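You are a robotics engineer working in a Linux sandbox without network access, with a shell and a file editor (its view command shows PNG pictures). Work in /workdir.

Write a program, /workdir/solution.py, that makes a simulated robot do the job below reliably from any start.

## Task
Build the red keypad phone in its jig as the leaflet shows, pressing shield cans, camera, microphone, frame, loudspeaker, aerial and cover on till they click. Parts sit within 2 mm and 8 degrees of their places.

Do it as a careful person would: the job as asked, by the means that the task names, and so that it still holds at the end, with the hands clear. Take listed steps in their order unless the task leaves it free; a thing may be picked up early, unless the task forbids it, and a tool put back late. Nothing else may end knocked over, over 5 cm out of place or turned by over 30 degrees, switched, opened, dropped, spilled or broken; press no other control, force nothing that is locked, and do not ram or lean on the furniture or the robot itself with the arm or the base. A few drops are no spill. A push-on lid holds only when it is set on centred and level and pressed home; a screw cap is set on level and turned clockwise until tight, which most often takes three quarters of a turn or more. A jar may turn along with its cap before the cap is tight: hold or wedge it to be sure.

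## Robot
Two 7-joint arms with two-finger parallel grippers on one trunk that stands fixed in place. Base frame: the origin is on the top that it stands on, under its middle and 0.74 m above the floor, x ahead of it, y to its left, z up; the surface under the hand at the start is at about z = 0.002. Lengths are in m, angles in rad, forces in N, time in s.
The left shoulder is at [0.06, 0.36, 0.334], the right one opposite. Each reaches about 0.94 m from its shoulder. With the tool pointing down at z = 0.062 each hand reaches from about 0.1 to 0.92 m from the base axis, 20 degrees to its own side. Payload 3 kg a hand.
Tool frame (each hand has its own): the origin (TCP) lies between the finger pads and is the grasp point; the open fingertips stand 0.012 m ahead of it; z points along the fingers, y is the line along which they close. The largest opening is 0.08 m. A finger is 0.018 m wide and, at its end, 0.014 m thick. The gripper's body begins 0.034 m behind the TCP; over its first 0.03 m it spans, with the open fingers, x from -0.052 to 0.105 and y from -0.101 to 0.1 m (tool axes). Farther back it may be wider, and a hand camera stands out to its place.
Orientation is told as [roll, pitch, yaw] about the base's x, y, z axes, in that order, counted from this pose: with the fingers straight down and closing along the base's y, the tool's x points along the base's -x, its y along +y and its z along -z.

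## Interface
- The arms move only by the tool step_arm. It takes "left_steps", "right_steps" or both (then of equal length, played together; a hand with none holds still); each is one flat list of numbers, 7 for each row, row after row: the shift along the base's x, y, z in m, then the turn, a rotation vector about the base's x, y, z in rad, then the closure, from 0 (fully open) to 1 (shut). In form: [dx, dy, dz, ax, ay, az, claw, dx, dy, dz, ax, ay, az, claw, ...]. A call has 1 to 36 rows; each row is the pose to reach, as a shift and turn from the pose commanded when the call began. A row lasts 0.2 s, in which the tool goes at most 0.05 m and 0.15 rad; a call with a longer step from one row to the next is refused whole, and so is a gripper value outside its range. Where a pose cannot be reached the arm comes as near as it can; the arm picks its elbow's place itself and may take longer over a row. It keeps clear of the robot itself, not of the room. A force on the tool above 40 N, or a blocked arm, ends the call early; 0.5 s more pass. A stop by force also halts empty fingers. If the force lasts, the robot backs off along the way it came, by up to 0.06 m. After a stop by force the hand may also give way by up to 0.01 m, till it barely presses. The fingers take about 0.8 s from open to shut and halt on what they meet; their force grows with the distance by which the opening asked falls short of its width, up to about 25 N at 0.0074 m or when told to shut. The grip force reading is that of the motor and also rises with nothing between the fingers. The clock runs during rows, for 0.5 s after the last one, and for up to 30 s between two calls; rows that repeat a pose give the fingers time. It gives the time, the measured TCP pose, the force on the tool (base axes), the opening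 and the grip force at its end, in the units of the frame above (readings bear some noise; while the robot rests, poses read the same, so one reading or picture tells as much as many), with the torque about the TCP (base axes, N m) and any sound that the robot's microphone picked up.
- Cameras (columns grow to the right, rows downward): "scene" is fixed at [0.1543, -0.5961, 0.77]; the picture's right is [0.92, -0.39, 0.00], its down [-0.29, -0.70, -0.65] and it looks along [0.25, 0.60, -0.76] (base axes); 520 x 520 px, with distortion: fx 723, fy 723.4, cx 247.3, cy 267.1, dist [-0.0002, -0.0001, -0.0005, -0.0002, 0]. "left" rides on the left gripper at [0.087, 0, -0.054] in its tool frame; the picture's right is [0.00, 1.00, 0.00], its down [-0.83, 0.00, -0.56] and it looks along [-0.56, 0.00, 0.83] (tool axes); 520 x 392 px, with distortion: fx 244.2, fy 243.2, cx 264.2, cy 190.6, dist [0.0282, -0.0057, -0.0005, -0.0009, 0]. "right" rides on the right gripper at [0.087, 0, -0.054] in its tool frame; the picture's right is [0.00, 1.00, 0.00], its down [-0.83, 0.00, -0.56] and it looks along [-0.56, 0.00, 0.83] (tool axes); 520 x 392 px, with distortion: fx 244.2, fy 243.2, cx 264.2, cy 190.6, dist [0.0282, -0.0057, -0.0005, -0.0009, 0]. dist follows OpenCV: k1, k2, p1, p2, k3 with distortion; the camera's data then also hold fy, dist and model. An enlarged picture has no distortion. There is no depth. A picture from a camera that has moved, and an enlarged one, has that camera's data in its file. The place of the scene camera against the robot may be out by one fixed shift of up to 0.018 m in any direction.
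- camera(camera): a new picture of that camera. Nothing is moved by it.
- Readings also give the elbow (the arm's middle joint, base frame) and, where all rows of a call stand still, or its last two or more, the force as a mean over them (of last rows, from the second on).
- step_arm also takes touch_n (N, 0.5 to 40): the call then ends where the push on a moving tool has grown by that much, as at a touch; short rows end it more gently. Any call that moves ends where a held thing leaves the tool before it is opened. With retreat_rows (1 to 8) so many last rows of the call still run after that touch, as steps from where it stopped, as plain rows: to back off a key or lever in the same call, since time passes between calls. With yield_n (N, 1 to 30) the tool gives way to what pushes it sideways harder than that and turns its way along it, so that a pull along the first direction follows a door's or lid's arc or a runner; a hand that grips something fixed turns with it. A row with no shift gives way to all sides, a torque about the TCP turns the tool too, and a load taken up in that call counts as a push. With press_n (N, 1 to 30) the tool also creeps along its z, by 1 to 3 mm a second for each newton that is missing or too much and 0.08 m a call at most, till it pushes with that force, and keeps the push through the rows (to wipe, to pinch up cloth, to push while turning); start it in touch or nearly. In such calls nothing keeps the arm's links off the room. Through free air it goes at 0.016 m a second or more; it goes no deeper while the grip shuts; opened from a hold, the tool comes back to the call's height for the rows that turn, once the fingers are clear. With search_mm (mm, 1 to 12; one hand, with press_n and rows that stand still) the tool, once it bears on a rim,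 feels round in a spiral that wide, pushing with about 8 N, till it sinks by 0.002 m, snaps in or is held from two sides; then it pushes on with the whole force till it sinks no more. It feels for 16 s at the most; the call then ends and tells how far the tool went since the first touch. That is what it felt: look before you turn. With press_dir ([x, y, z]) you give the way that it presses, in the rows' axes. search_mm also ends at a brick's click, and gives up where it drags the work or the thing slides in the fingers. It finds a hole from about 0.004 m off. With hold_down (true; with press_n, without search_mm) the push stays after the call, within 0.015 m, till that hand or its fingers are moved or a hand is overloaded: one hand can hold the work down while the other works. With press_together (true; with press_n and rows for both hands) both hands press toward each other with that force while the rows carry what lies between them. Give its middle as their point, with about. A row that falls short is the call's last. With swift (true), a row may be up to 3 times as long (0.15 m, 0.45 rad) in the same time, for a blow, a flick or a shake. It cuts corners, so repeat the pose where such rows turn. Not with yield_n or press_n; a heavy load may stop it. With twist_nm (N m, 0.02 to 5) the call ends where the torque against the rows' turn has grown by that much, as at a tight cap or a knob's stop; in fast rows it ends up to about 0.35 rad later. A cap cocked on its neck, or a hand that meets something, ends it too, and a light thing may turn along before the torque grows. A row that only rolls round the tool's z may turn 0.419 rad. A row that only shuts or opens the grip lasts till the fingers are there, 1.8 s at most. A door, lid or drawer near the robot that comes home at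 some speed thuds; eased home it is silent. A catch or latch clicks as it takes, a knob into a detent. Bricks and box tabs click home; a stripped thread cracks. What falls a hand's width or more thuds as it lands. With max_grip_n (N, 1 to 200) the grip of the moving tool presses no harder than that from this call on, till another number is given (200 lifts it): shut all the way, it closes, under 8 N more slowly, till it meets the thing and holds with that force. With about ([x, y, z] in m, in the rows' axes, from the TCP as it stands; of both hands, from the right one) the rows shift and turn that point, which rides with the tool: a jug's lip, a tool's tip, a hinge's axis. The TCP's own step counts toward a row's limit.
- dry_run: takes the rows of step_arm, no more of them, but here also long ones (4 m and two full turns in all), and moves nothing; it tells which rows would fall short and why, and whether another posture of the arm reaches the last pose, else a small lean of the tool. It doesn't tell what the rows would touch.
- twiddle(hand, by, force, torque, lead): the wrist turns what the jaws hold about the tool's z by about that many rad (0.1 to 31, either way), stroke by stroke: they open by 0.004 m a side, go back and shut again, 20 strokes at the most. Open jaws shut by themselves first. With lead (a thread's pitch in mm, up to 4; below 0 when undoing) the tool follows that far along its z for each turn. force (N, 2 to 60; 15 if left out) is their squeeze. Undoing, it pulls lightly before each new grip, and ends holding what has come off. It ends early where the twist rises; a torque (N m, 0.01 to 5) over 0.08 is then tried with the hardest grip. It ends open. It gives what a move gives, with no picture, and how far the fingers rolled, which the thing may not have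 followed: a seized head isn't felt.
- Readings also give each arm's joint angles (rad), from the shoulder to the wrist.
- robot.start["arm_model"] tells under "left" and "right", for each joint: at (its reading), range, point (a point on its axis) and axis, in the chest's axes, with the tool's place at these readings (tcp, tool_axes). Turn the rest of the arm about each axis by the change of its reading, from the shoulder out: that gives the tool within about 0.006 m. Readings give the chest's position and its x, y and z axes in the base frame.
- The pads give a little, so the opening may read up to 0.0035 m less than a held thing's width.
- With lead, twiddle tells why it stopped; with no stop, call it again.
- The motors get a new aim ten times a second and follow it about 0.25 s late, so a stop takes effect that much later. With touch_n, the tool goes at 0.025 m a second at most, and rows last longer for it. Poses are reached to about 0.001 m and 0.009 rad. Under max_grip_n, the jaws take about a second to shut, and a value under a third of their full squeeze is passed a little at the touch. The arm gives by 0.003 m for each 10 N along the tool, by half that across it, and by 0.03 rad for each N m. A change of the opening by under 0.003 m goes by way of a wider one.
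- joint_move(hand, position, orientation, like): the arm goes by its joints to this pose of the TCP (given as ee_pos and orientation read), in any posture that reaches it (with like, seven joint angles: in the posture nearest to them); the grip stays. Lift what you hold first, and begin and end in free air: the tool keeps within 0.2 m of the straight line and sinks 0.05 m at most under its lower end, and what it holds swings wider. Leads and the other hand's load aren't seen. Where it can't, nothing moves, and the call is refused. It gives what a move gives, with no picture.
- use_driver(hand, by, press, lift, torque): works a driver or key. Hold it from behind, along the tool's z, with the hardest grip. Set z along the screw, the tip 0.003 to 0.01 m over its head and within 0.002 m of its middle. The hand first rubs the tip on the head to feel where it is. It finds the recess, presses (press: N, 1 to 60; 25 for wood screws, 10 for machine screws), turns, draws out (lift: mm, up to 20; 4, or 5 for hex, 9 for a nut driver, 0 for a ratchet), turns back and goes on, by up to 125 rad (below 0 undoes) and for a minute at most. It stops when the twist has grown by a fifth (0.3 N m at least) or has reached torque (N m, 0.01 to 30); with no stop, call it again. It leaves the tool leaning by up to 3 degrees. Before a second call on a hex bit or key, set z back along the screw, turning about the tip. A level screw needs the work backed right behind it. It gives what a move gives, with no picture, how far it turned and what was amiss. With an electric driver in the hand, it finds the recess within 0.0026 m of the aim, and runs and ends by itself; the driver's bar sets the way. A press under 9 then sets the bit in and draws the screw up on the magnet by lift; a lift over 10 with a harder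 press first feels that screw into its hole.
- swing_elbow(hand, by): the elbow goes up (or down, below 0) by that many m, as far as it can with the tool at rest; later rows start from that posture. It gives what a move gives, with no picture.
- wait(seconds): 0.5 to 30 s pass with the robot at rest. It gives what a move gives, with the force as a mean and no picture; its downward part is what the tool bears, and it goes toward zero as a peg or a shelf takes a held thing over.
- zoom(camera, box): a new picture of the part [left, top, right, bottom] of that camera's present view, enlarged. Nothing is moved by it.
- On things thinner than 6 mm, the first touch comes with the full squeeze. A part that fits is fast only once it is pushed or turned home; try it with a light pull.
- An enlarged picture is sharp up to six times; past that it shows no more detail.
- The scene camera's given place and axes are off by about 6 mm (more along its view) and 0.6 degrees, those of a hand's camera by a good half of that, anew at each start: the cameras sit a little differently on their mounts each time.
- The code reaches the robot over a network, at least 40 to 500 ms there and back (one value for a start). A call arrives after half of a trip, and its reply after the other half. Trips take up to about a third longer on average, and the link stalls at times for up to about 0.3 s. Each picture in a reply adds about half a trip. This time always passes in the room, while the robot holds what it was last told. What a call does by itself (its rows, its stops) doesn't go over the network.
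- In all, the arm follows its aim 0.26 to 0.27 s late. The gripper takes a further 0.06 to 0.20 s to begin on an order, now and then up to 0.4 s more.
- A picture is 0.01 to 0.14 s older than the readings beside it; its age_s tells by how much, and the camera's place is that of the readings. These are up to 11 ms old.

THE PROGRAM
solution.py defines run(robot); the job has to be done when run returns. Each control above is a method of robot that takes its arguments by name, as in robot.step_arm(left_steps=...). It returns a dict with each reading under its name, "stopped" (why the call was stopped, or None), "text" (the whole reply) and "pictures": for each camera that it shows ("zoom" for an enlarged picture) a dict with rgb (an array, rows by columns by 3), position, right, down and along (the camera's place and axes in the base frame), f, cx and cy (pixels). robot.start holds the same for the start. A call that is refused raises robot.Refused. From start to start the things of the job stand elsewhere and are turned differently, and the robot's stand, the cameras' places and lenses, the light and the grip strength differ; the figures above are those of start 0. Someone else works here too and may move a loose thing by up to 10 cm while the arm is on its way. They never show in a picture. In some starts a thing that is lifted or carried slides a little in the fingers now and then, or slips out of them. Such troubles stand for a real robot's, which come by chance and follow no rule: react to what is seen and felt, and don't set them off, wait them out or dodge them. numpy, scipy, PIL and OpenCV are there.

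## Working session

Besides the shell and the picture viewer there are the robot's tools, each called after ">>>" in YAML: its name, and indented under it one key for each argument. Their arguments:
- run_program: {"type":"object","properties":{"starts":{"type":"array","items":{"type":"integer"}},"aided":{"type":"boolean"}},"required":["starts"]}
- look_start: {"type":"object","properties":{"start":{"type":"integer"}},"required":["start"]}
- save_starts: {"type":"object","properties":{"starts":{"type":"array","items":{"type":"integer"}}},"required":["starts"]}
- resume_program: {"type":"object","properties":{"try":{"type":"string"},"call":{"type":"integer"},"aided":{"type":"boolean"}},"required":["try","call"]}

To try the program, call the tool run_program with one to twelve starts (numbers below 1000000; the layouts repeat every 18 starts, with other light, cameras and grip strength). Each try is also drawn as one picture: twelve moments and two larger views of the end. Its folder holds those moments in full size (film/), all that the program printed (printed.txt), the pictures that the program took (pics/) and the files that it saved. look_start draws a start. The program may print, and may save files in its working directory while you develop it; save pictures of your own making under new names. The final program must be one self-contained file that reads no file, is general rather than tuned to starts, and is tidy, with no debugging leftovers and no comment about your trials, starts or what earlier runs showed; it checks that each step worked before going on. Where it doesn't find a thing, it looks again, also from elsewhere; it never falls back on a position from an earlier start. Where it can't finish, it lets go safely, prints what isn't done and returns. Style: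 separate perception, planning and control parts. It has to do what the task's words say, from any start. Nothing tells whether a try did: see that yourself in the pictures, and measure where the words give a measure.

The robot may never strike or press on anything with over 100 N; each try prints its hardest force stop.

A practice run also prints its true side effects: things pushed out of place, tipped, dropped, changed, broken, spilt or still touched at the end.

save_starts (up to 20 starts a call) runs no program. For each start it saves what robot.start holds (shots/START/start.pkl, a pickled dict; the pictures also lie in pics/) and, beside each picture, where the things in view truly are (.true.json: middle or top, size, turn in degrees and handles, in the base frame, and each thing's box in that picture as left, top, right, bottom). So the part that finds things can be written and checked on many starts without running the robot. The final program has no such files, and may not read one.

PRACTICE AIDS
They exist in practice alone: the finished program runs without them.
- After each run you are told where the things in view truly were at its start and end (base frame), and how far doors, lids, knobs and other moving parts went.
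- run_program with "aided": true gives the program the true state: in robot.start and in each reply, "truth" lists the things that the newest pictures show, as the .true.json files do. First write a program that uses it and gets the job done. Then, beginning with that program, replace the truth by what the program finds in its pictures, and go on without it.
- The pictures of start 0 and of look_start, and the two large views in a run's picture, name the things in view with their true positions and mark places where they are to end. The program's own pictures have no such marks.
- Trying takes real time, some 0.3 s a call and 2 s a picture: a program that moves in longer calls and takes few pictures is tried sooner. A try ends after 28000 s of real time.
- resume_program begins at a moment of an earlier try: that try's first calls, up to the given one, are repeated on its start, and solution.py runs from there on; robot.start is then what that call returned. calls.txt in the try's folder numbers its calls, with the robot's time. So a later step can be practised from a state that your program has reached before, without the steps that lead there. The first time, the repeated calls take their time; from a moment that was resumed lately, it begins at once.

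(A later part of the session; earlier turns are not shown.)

```bash
cd /workdir && ls && cat src/a_base.py src/e_kin.py dev/xarm.py
```

```text
dev
pics
runs
shots
solution.py
src
start0
tmp
"""Builds the red keypad phone in its jig.

Lengths are in millimetres and angles in radians; only the calls to the robot use metres.
Sections: geometry, part models, perception, planning, control, the job.
"""
import itertools
from dataclasses import dataclass, field

import cv2
import numpy as np
from scipy.ndimage import gaussian_filter1d
from scipy.optimize import least_squares
from scipy.spatial.transform import Rotation

# ======================================================================================
# Geometry: poses are 4 x 4 matrices
# ======================================================================================

UP = np.array([0.0, 0.0, 1.0])
FINGERS_DOWN = np.diag([-1.0, 1.0, -1.0, 1.0])


def pose(position=(0, 0, 0), turn=(0, 0, 0)):
    """Pose from a position and a rotation vector."""
    T = np.eye(4)
    T[:3, :3] = cv2.Rodrigues(np.array(turn, float))[0]
    T[:3, 3] = position
    return T


def flat(x, y, z=0.0, yaw=0.0):
    return pose((x, y, z), (0, 0, yaw))


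def inverse(T):
    out = np.eye(4)
    out[:3, :3] = T[:3, :3].T
    out[:3, 3] = -T[:3, :3].T @ T[:3, 3]
    return out


def apply(T, points):
    return np.asarray(points, float) @ T[:3, :3].T + T[:3, 3]


def shifted(T, shift):
    """T moved along the base axes."""
    out = T.copy()
    out[:3, 3] += shift
    return out


def raised(T, height):
    return shifted(T, (0, 0, height))


def rotvec(R):
    return Rotation.from_matrix(R[:3, :3]).as_rotvec()


def yaw_of(T):
    return np.arctan2(T[1, 0] - T[0, 1], T[0, 0] + T[1, 1])


def tilt_of(T):
    return np.arccos(np.clip(T[2, 2], -1, 1))


def levelled(T):
    return flat(*T[:3, 3], yaw_of(T))


def wrap(angle, period=2 * np.pi):
    return (angle + period / 2) % period - period / 2


def unit(v):
    return v / np.maximum(np.linalg.norm(v, axis=-1, keepdims=True), 1e-12)


def tool_down(x, y, z, yaw):
    return flat(x, y, z, yaw) @ FINGERS_DOWN


def between(A, B, share):
    """Pose on the straight way from A to B."""
    T = pose(turn=share * rotvec(B[:3, :3] @ A[:3, :3].T)) @ A
    T[:3, 3] = A[:3, 3] + share * (B[:3, 3] - A[:3, 3])
    return T


# ======================================================================================
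# Planning: arm kinematics
# ======================================================================================


def turn_about(axis, angle):
    """Rotation matrices (n, 3, 3) about unit axes (n, 3) by angles (n)."""
    K = np.cross(np.eye(3), axis[..., None, :])
    s, c = np.sin(angle)[..., None, None], np.cos(angle)[..., None, None]
    return np.eye(3) + s * K + (1 - c) * (K @ K)


def angle_about(axis, a, b):
    """Angle about the axis that takes a to b; both stand square to it."""
    return np.arctan2(np.sum(axis * np.cross(a, b), -1), np.sum(a * b, -1))


class Kinematics:
    """Forward and closed-form inverse kinematics of one arm, from the robot's arm model."""

    def __init__(self, model, chest):
        self.at = np.array(model["at"])
        self.limits = np.array(model["range"])
        self.axes = unit(np.array(model["axis"]))
        self.points = apply(chest, 1000 * np.array(model["point"]))
        self.axes = self.axes @ chest[:3, :3].T
        self.tool = np.eye(4)
        self.tool[:3, :3] = Rotation.from_matrix(np.array(model["tool_axes"]).T).as_matrix()
        self.tool[:3, 3] = 1000 * np.array(model["tcp"])
        self.tool = chest @ self.tool
        shoulder, upper, elbow, wrist, _, flange = self.points[1:]
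        self.shoulder = shoulder
        self.upper_arm, self.forearm = np.linalg.norm(elbow - shoulder), np.linalg.norm(wrist - elbow)
        along = self.tool[:3, 2]
        self.wrist_back = (self.tool[:3, 3] - wrist) @ along
        aside = self.tool[:3, 3] - wrist - self.wrist_back * along
        self.wrist_aside = np.linalg.norm(aside)
        upper_axis = unit(upper - shoulder)
        fore_axis = self.axes[4] * np.sign(self.axes[4] @ (elbow - wrist))
        self.upper_offset = np.arccos(upper_axis @ unit(elbow - shoulder))
        self.fore_offset = np.arccos(fore_axis @ unit(elbow - wrist))
        plane = np.cross(fore_axis, shoulder - wrist)
        natural = [upper_axis, plane, fore_axis, np.cross(along, aside), along]
        self.signs = [np.sign(a @ b) for a, b in zip(self.axes[2:], natural)]

    def forward(self, q):
        """Joint points (n, 7, 3), joint axes (n, 7, 3) and tool poses (n, 4, 4) for angles (n, 7)."""
        q = np.atleast_2d(q)
        R, t = np.tile(np.eye(3), (len(q), 1, 1)), np.zeros((len(q), 3))
        points, axes = [], []
        for i in range(7):
            points.append(R @ self.points[i] + t)
            axes.append(R @ self.axes[i])
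            R = turn_about(axes[i], q[:, i] - self.at[i]) @ R
            t = points[i] - R @ self.points[i]
        tools = np.tile(np.eye(4), (len(q), 1, 1))
        tools[:, :3, :3], tools[:, :3, 3] = R @ self.tool[:3, :3], R @ self.tool[:3, 3] + t
        return np.stack(points, 1), np.stack(axes, 1), tools

    def postures(self, T, steps=120):
        """All joint angles (n, 7) within the limits that reach T, sampled round the tool's axis."""
        phi = np.tile(np.linspace(0, 2 * np.pi, steps, endpoint=False), 4)[:, None]
        branch = np.tile(np.repeat([1.0, -1.0], steps), 2)[:, None]
        flip = np.repeat([1.0, -1.0], 2 * steps)[:, None]
        along = np.broadcast_to(T[:3, 2], (len(phi), 3))
        aside = np.cos(phi) * T[:3, 0] + np.sin(phi) * T[:3, 1]
        wrist = T[:3, 3] - self.wrist_back * along - self.wrist_aside * aside
        span = np.linalg.norm(self.shoulder - wrist, axis=1, keepdims=True)
        back = (self.shoulder - wrist) / span
        a, b = self.upper_arm, self.forearm
        with np.errstate(invalid="ignore"):
            at_wrist = np.arccos((b * b + span**2 - a * a) / (2 * b * span)) + self.fore_offset
            at_shoulder = np.arccos((a * a + span**2 - b * b) / (2 * a * span)) + self.upper_offset
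            u, v = np.sum(back * aside, 1, keepdims=True), np.sum(back * along, 1, keepdims=True)
            lean = np.arctan2(v, u) + branch * np.arccos(np.cos(at_wrist) / np.hypot(u, v))
        fore = np.cos(lean) * aside + np.sin(lean) * along
        plane = unit(np.cross(fore, back))
        upper = -np.cos(at_shoulder) * back + np.sin(at_shoulder) * np.cross(back, plane)
        wanted = [s * w for s, w in zip(self.signs, [upper, plane, fore, np.cross(along, aside), along])]
        wanted = [flip * unit(np.cross(self.axes[0], upper))] + wanted + [T[:3, 0]]
        held = list(self.axes[1:]) + [self.tool[:3, 0]]
        R, q = np.tile(np.eye(3), (len(phi), 1, 1)), np.zeros((len(phi), 7))
        for i in range(7):
            axis = R @ self.axes[i]
            angle = angle_about(axis, R @ held[i], wanted[i])
            R = turn_about(axis, angle) @ R
            middle = self.limits[i].mean()
            q[:, i] = middle + wrap(self.at[i] + angle - middle)
        return q[self.joint_room(q) > 0]

    def joint_room(self, q):
        """How far the joint nearest to a limit stands from it."""
        return np.minimum(q - self.limits[:, 0], self.limits[:, 1] - q).min(-1)


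import pickle
np.set_printoptions(suppress=True,linewidth=170,precision=2)
MOUNT=np.array([[0,-.8271,-.5621,86.5],[1,0,0,0],[0,-.5621,.8271,-53.7],[0,0,0,1]])
class XA:
    def __init__(s,robot,h):
        s.r=robot;s.h=h;s.K=Kinematics(robot.start['arm_model'][h],flat(0,0,334));s.claw=0;s.err=[];s.take(robot.start)
    def take(s,r):
        s.last=r;s.q=np.array(r[s.h+'_joint angles']);s.T=np.eye(4)
        s.T[:3,:3]=Rotation.from_euler('xyz',r[s.h+'_orientation']).as_matrix()@FINGERS_DOWN[:3,:3];s.T[:3,3]=1000*np.array(r[s.h+'_ee_pos']);s.read=s.T.copy()
        if r['stopped']: print('STOP',r['stopped'])
        if 'out of reach' in r['text']: print('SHORT')
    def step(s,T,v=45,hold=0,**k):
        d=T[:3,3]-s.T[:3,3];w=rotvec(T@inverse(s.T));n=int(max(1,np.ceil(np.linalg.norm(d)/v),np.ceil(np.linalg.norm(w)/.14)))
        rows=[]
        for i in range(1,n+1): rows+=[*map(float,d*i/n/1000),*map(float,w*i/n),s.claw]
        r=s.r.step_arm(**{s.h+'_steps':rows+rows[-7:]*hold},**k);s.take(r);return r
    def jm(s,T):
        Q=s.K.postures(T); like=Q[np.argmin(abs(Q[:,2])+abs(Q[:,4]))]
        r=s.r.joint_move(hand=s.h,position=list(T[:3,3]/1000),orientation=list(Rotation.from_matrix((T@FINGERS_DOWN)[:3,:3]).as_euler('xyz')),like=list(like));s.take(r)
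    def shot(s,name,pt,rad):
        c=apply(inverse(s.T@MOUNT),pt);u=264.2+244.2*c[0]/c[2];v=190.6+243.2*c[1]/c[2]
        z=np.clip(196/(244*rad/c[2]),1,6);hh=196/z;w=260/z;u=np.clip(u,w,520-w);v=np.clip(v,hh,392-hh)
        r=s.r.zoom(camera=s.h,box=[float(max(0,u-w)),float(max(0,v-hh)),float(min(520,u+w)),float(min(392,v+hh))]);p=dict(r['pictures']['zoom'])
        C=np.eye(4);C[:3,:3]=Rotation.from_matrix(np.array([p['right'],p['down'],p['along']]).T).as_matrix();C[:3,3]=p['position']*1000
        G=C@inverse(MOUNT);s.err.append(np.r_[C[:3,3]-(s.read@MOUNT)[:3,3],rotvec(G@inverse(s.read))]);e=np.mean(s.err,0)
        C[:3,:3]=pose(turn=-e[3:])[:3,:3]@C[:3,:3];C[:3,3]-=e[:3];s.T=C@inverse(MOUNT)
        p['pose']=(s.read[:3,3]/1000,s.read[:3,:3]);p['tool']=s.T;p['truth']=r.get('truth');p['width']=s.last[s.h+'_width']
        if name: pickle.dump(p,open(name+'.pkl','wb'))
        return p
    def view(s,name,pt,rad,yaw,ang,height,jm=False):
        pt=np.array(pt,float);T=tool_down(0,0,0,yaw);fw=np.array([np.cos(yaw),np.sin(yaw),0])
        T[:3,3]=pt+[0,0,height]-fw*height*np.tan(ang)-apply(T,MOUNT[:3,3])
        if jm: s.jm(raised(T,max(0,110-T[2,3])))
        s.step(T); return s.shot(name,pt,rad)
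```

```bash
cd /workdir && cat dev/mont.py dev/meas.py && ls runs/010_start0 | head -100 && cat solution.py | tail -70
```

```text
import sys,pickle,numpy as np
from PIL import Image, ImageDraw
def load(f):
    if f.endswith('.pkl'): return Image.fromarray(pickle.load(open(f,'rb'))['rgb'])
    return Image.open(f).convert('RGB')
def mont(fs,out,cols=3,sz=520,labels=None):
    ims=[load(f) if isinstance(f,str) else Image.fromarray(f) for f in fs]
    ims=[i.resize((int(i.width*sz/max(i.size)),int(i.height*sz/max(i.size))),Image.LANCZOS) for i in ims]
    h=max(i.height for i in ims); w=max(i.width for i in ims)
    im=Image.new('RGB',(w*min(cols,len(ims)),h*((len(ims)+cols-1)//cols)))
    for k,i in enumerate(ims):
        l=labels[k] if labels else (fs[k].split('/')[-1] if isinstance(fs[k],str) else '')
        ImageDraw.Draw(i).text((3,3),l,fill=(255,255,0))
        im.paste(i,(w*(k%cols),h*(k//cols)))
    im.save(out)
if __name__=='__main__':
    mont(sys.argv[3:],'/workdir/tmp/a.png',int(sys.argv[1]),int(sys.argv[2]))
import pickle,glob,numpy as np,cv2,sys
from scipy.spatial.transform import Rotation as Rot
from PIL import Image
np.set_printoptions(suppress=True,linewidth=170)
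dR=Rot.from_rotvec(np.array([-1.54,-3.38,2.88])/1000).as_matrix(); dt=np.array([.78,.56,-4.66])
class V:
    def __init__(s,f):
        p=pickle.load(open(f,'rb')); R=np.array([p['right'],p['down'],p['along']]).T; u,_,v=np.linalg.svd(R); R=u@v
        s.t=np.array(p['position'])*1000+R@dt; s.R=R@dR; s.f=p['f']; s.c=np.array([p['cx'],p['cy']]); s.rgb=p['rgb']; s.name=f
    def proj(s,P):
        c=(P-s.t)@s.R; return c[...,:2]/c[...,2:]*s.f+s.c
POSE={'shell':([536,316,2],-115),'board':([300,315,13],-112),'display':([267,240,13],-118),'keypad':([234,167,13],-111),'frame':([440,156,2],-2),'jig':([312,40,2],-90),'cover':([447,-96,2],-39),
'earpiece':([330,-62,13],-91),'microphone':([284,-57,13],-91),'torch':([236,-58,13],-91),'aerial':([235,-120,13],-91),'speaker':([283,-103,13],-91),'ped':([329,-108,6],-91),'scan':([328,-156,11],-91),'motor':([282,-153,13],-91),'sim':([233,-184,13],-91),'jack':([281,-197,13],-91),'camera':([327,-198,13],-91),'lcan':([353,-278,1],-134),'battery':([421,-309,2],176)}
def views(n,k='*'): return [V(f) for f in sorted(glob.glob(f'/workdir/runs/006_start0/{n}_{k}_*.pkl'))]
def ortho(vs,c,yaw,z,hx,hy,s,gain=1,grid=5):
    xs=np.arange(-hx*s,hx*s+1)/s; ys=-np.arange(-hy*s,hy*s+1)/s; X,Y=np.meshgrid(xs,ys)
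    R=Rot.from_euler('z',yaw,degrees=True).as_matrix(); P=np.stack([X,Y,0*X+z],-1)@R.T+c
    out=np.zeros(X.shape+(3,),np.uint8); best=np.zeros(X.shape)
    for v in vs:
        u=v.proj(P).astype('f4'); w=np.minimum(np.minimum(u[...,0],519-u[...,0]),np.minimum(u[...,1],391-u[...,1]))
        im=cv2.remap(v.rgb,u[...,0],u[...,1],cv2.INTER_CUBIC); m=w>best; out[m]=im[m]; best[m]=w[m]
    if gain!=1: out=(255*(out/255.)**(1/gain)).astype(np.uint8)
    if grid:
        for x in np.arange(-(hx//grid)*grid,hx+1,grid):
            for y in np.arange(-(hy//grid)*grid,hy+1,grid): 
                cv2.circle(out,(int((x+hx)*s),int((hy-y)*s)),1,(255,0,255),-1)
            if x%(2*grid)==0: cv2.putText(out,'%d'%x,(int((x+hx)*s)-8,10),0,.35,(255,255,0))
        for y in np.arange(-(hy//grid)*grid,hy+1,grid):
            if y%(2*grid)==0: cv2.putText(out,'%d'%y,(0,int((hy-y)*s)+4),0,.35,(255,255,0))
    return out
aerial_0_0.pkl
aerial_1_0.pkl
aerial_2_0.pkl
battery_0_0.pkl
battery_1_0.pkl
bigtray_0_0.pkl
calls.txt
camera_0_0.pkl
camera_1_0.pkl
camera_2_0.pkl
cover_0_0.pkl
cover_0_1.pkl
cover_1_0.pkl
cover_1_1.pkl
cover_2_0.pkl
cover_2_1.pkl
earpiece_0_0.pkl
earpiece_1_0.pkl
earpiece_2_0.pkl
film
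film.png
fing_0.pkl
fing_10.pkl
fing_5.pkl
fing_8.pkl
fing_z.pkl
jack_0_0.pkl
jack_1_0.pkl
jack_2_0.pkl
jig_0_0.pkl
jig_0_1.pkl
jig_1_0.pkl
jig_1_1.pkl
jig_2_0.pkl
jig_2_1.pkl
jig_3_0.pkl
jig_3_1.pkl
lcan_0_0.pkl
lcan_1_0.pkl
lcan_2_0.pkl
microphone_0_0.pkl
microphone_1_0.pkl
microphone_2_0.pkl
motor_0_0.pkl
motor_1_0.pkl
motor_2_0.pkl
ped_0_0.pkl
ped_1_0.pkl
ped_2_0.pkl
pics
printed.txt
scan_0_0.pkl
scan_1_0.pkl
scan_2_0.pkl
sim_0_0.pkl
sim_1_0.pkl
sim_2_0.pkl
solution.py
speaker_0_0.pkl
speaker_1_0.pkl
speaker_2_0.pkl
torch_0_0.pkl
torch_1_0.pkl
torch_2_0.pkl
tray_0_0.pkl
            middle = self.limits[i].mean()
            q[:, i] = middle + wrap(self.at[i] + angle - middle)
        return q[self.joint_room(q) > 0]

    def joint_room(self, q):
        """How far the joint nearest to a limit stands from it."""
        return np.minimum(q - self.limits[:, 0], self.limits[:, 1] - q).min(-1)


import pickle
np.set_printoptions(suppress=True,linewidth=170,precision=2)
MOUNT=np.array([[0,-.8271,-.5621,86.5],[1,0,0,0],[0,-.5621,.8271,-53.7],[0,0,0,1]])
class XA:
    def __init__(s,robot,h):
        s.r=robot;s.h=h;s.K=Kinematics(robot.start['arm_model'][h],flat(0,0,334));s.claw=0;s.err=[];s.take(robot.start)
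    def take(s,r):
        s.last=r;s.q=np.array(r[s.h+'_joint angles']);s.T=np.eye(4)
        s.T[:3,:3]=Rotation.from_euler('xyz',r[s.h+'_orientation']).as_matrix()@FINGERS_DOWN[:3,:3];s.T[:3,3]=1000*np.array(r[s.h+'_ee_pos']);s.read=s.T.copy()
        if r['stopped']: print('STOP',r['stopped'])
        if 'out of reach' in r['text']: print('SHORT')
    def step(s,T,v=45,hold=0,**k):
        d=T[:3,3]-s.T[:3,3];w=rotvec(T@inverse(s.T));n=int(max(1,np.ceil(np.linalg.norm(d)/v),np.ceil(np.linalg.norm(w)/.14)))
        rows=[]
        for i in range(1,n+1): rows+=[*map(float,d*i/n/1000),*map(float,w*i/n),s.claw]
        r=s.r.step_arm(**{s.h+'_steps':rows+rows[-7:]*hold},**k);s.take(r);return r
    def jm(s,T):
        Q=s.K.postures(T); like=Q[np.argmin(abs(Q[:,2])+abs(Q[:,4]))]
        r=s.r.joint_move(hand=s.h,position=list(T[:3,3]/1000),orientation=list(Rotation.from_matrix((T@FINGERS_DOWN)[:3,:3]).as_euler('xyz')),like=list(like));s.take(r)
    def shot(s,name,pt,rad):
        c=apply(inverse(s.T@MOUNT),pt);u=264.2+244.2*c[0]/c[2];v=190.6+243.2*c[1]/c[2]
        z=np.clip(196/(244*rad/c[2]),1,6);hh=196/z;w=260/z;u=np.clip(u,w,520-w);v=np.clip(v,hh,392-hh)
        r=s.r.zoom(camera=s.h,box=[float(max(0,u-w)),float(max(0,v-hh)),float(min(520,u+w)),float(min(392,v+hh))]);p=dict(r['pictures']['zoom'])
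        C=np.eye(4);C[:3,:3]=Rotation.from_matrix(np.array([p['right'],p['down'],p['along']]).T).as_matrix();C[:3,3]=p['position']*1000
        G=C@inverse(MOUNT);s.err.append(np.r_[C[:3,3]-(s.read@MOUNT)[:3,3],rotvec(G@inverse(s.read))]);e=np.mean(s.err,0)
        C[:3,:3]=pose(turn=-e[3:])[:3,:3]@C[:3,:3];C[:3,3]-=e[:3];s.T=C@inverse(MOUNT)
        p['pose']=(s.read[:3,3]/1000,s.read[:3,:3]);p['tool']=s.T;p['truth']=r.get('truth');p['width']=s.last[s.h+'_width']
        if name: pickle.dump(p,open(name+'.pkl','wb'))
        return p
    def view(s,name,pt,rad,yaw,ang,height,jm=False):
        pt=np.array(pt,float);T=tool_down(0,0,0,yaw);fw=np.array([np.cos(yaw),np.sin(yaw),0])
        T[:3,3]=pt+[0,0,height]-fw*height*np.tan(ang)-apply(T,MOUNT[:3,3])
        if jm: s.jm(raised(T,max(0,110-T[2,3])))
        s.step(T); return s.shot(name,pt,rad)
def run(robot):
    R=XA(robot,'right');L=XA(robot,'left');D=np.radians
    R.jm(tool_down(380,-560,330,0)); L.jm(tool_down(400,200,200,0)); L.jm(tool_down(400,100,100,0))
    L.shot(None,(400,100,0),20); T0=L.T.copy()
    for w in [(0,1,0)]*5+[(0,-1,0)]*5+[(1,0,0)]*5+[(-1,0,0)]*5:
        L.take(robot.step_arm(left_steps=[0,0,0,*map(float,np.array(w)*D(.5)),0])); L.shot(None,(400,100,0),20)
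        print(w,L.T[:3,3]-T0[:3,3],np.degrees(rotvec(L.T@inverse(T0))))
    def up(): L.step(raised(L.T,max(0,100-L.T[2,3])))
    for k,(az,an,hg) in enumerate([(0,14,130),(0,42,110),(-90,42,110),(90,42,110)]):
        for j,c in enumerate([(372,40,12),(256,40,12)]):
            if j==0: up()
            L.view(f'jig_{k}_{j}',c,40,D(az),D(an),hg,jm=j==0)
    for k,(az,an,hg) in enumerate([(0,40,150),(-90,25,200),(-90,50,120)]):
        up(); L.view(f'cover_{k}_0',(447,-96,12),70,D(az),D(an),hg,jm=True); L.shot(f'cover_{k}_1',(475,-61,14),30)
    S={'earpiece':[330,-62,15],'microphone':[284,-57,14],'torch':[236,-58,16],'aerial':[235,-120,15],'speaker':[283,-103,16],'ped':[329,-108,12],'scan':[328,-156,12],'motor':[282,-153,15],'sim':[233,-184,13],'jack':[281,-197,16],'camera':[327,-198,16],'lcan':[353,-278,3]}
    for k,(az,an,hg) in enumerate([(0,10,100),(0,52,88),(-90,52,88)]):
        up()
        for j,(n,c) in enumerate(S.items()):
            L.view(f'{n}_{k}_0',np.array(c)+[0,0,0],22 if n=='aerial' else 12,D(az),D(an),hg+(12 if n=='lcan' else 0),jm=j==0)
    for k,(az,an,hg) in enumerate([(-90,45,120),(0,35,130)]):
        up(); L.view(f'battery_{k}_0',(421,-309,6),40,D(az),D(an),hg) 
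    up(); L.jm(tool_down(330,-130,220,0)); L.shot('tray_0_0',(283,-127,8),100)
    L.jm(tool_down(380,240,260,0)); L.shot('bigtray_0_0',(267,240,8),130)
    for c in (0,.5,.8,1):
        L.claw=c; L.step(L.T); L.shot(f'fing_{int(c*10)}',apply(L.T,(0,0,5)),30 if c else 50); print(c,L.last['left_width'],L.last['left_grasp_force'])
    L.shot('fing_z',apply(L.T,(0,0,5)),10)
    print(np.mean(L.err,0)*[1,1,1,1000,1000,1000])
```

```bash
cd /workdir && R=runs/010_start0; python dev/mont.py 3 520 $R/jig_0_0.pkl $R/jig_0_1.pkl $R/jig_1_0.pkl $R/jig_1_1.pkl $R/jig_2_0.pkl $R/jig_2_1.pkl $R/cover_0_0.pkl $R/cover_1_0.pkl $R/cover_2_1.pkl && cp tmp/a.png tmp/b.png; python dev/mont.py 3 520 $R/tray_0_0.pkl $R/bigtray_0_0.pkl $R/battery_0_0.pkl $R/battery_1_0.pkl $R/fing_0.pkl $R/fing_5.pkl $R/fing_8.pkl $R/fing_10.pkl $R/fing_z.pkl
```

```text
(no output)
```

View /workdir/tmp/b.png

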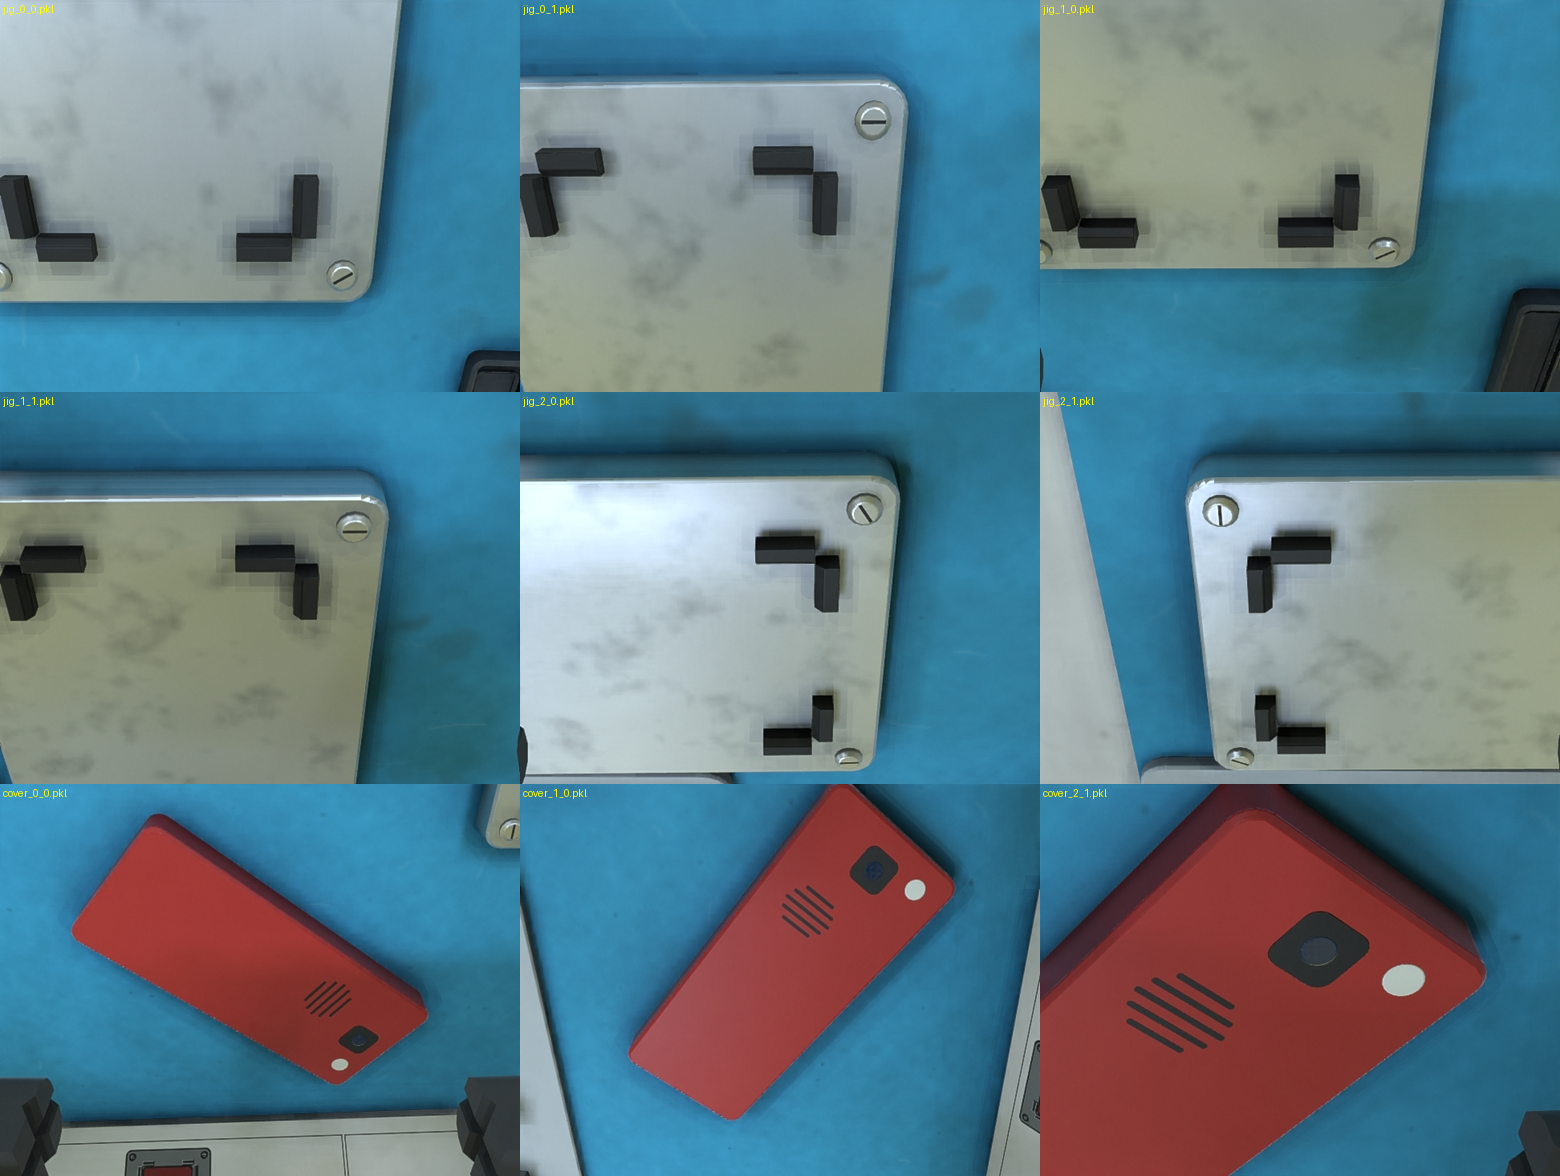

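View /workdir/tmp/a.png

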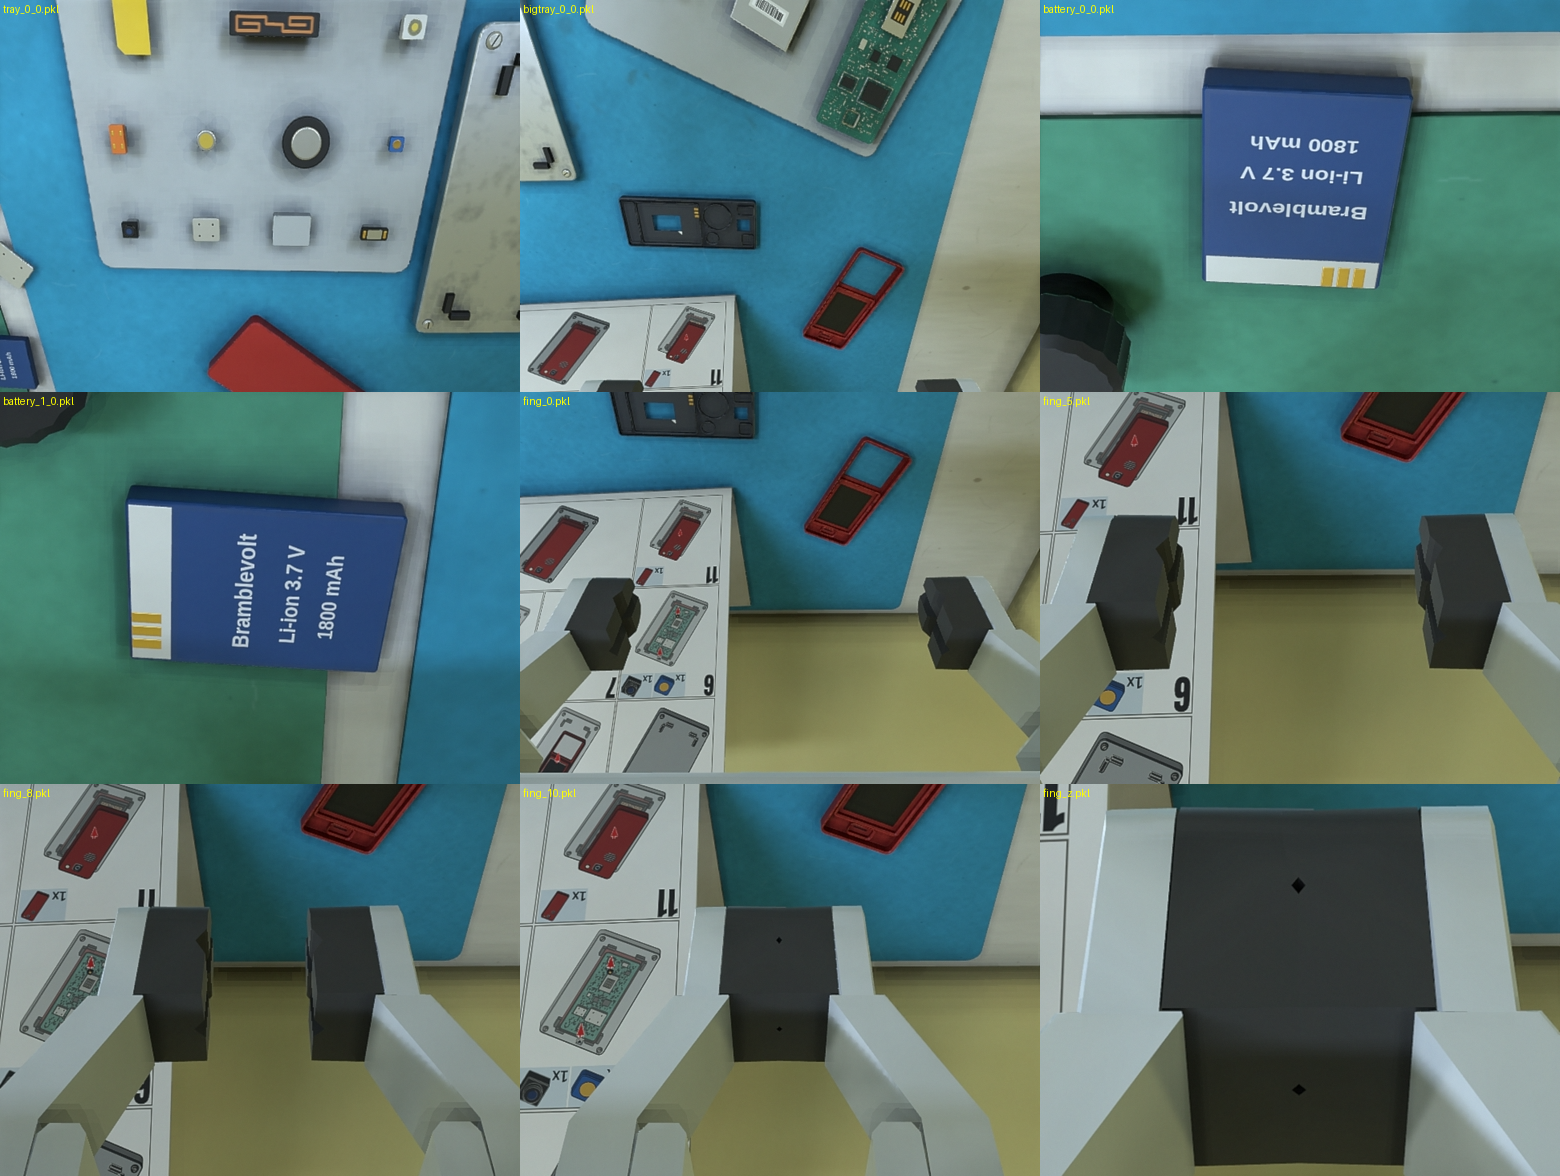

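```bash
cd /workdir && R=runs/010_start0; python dev/mont.py 6 320 $(for n in earpiece microphone torch aerial speaker ped scan motor sim jack camera lcan; do echo $R/${n}_0_0.pkl $R/${n}_1_0.pkl $R/${n}_2_0.pkl; done)
```

```text
(no output)
```

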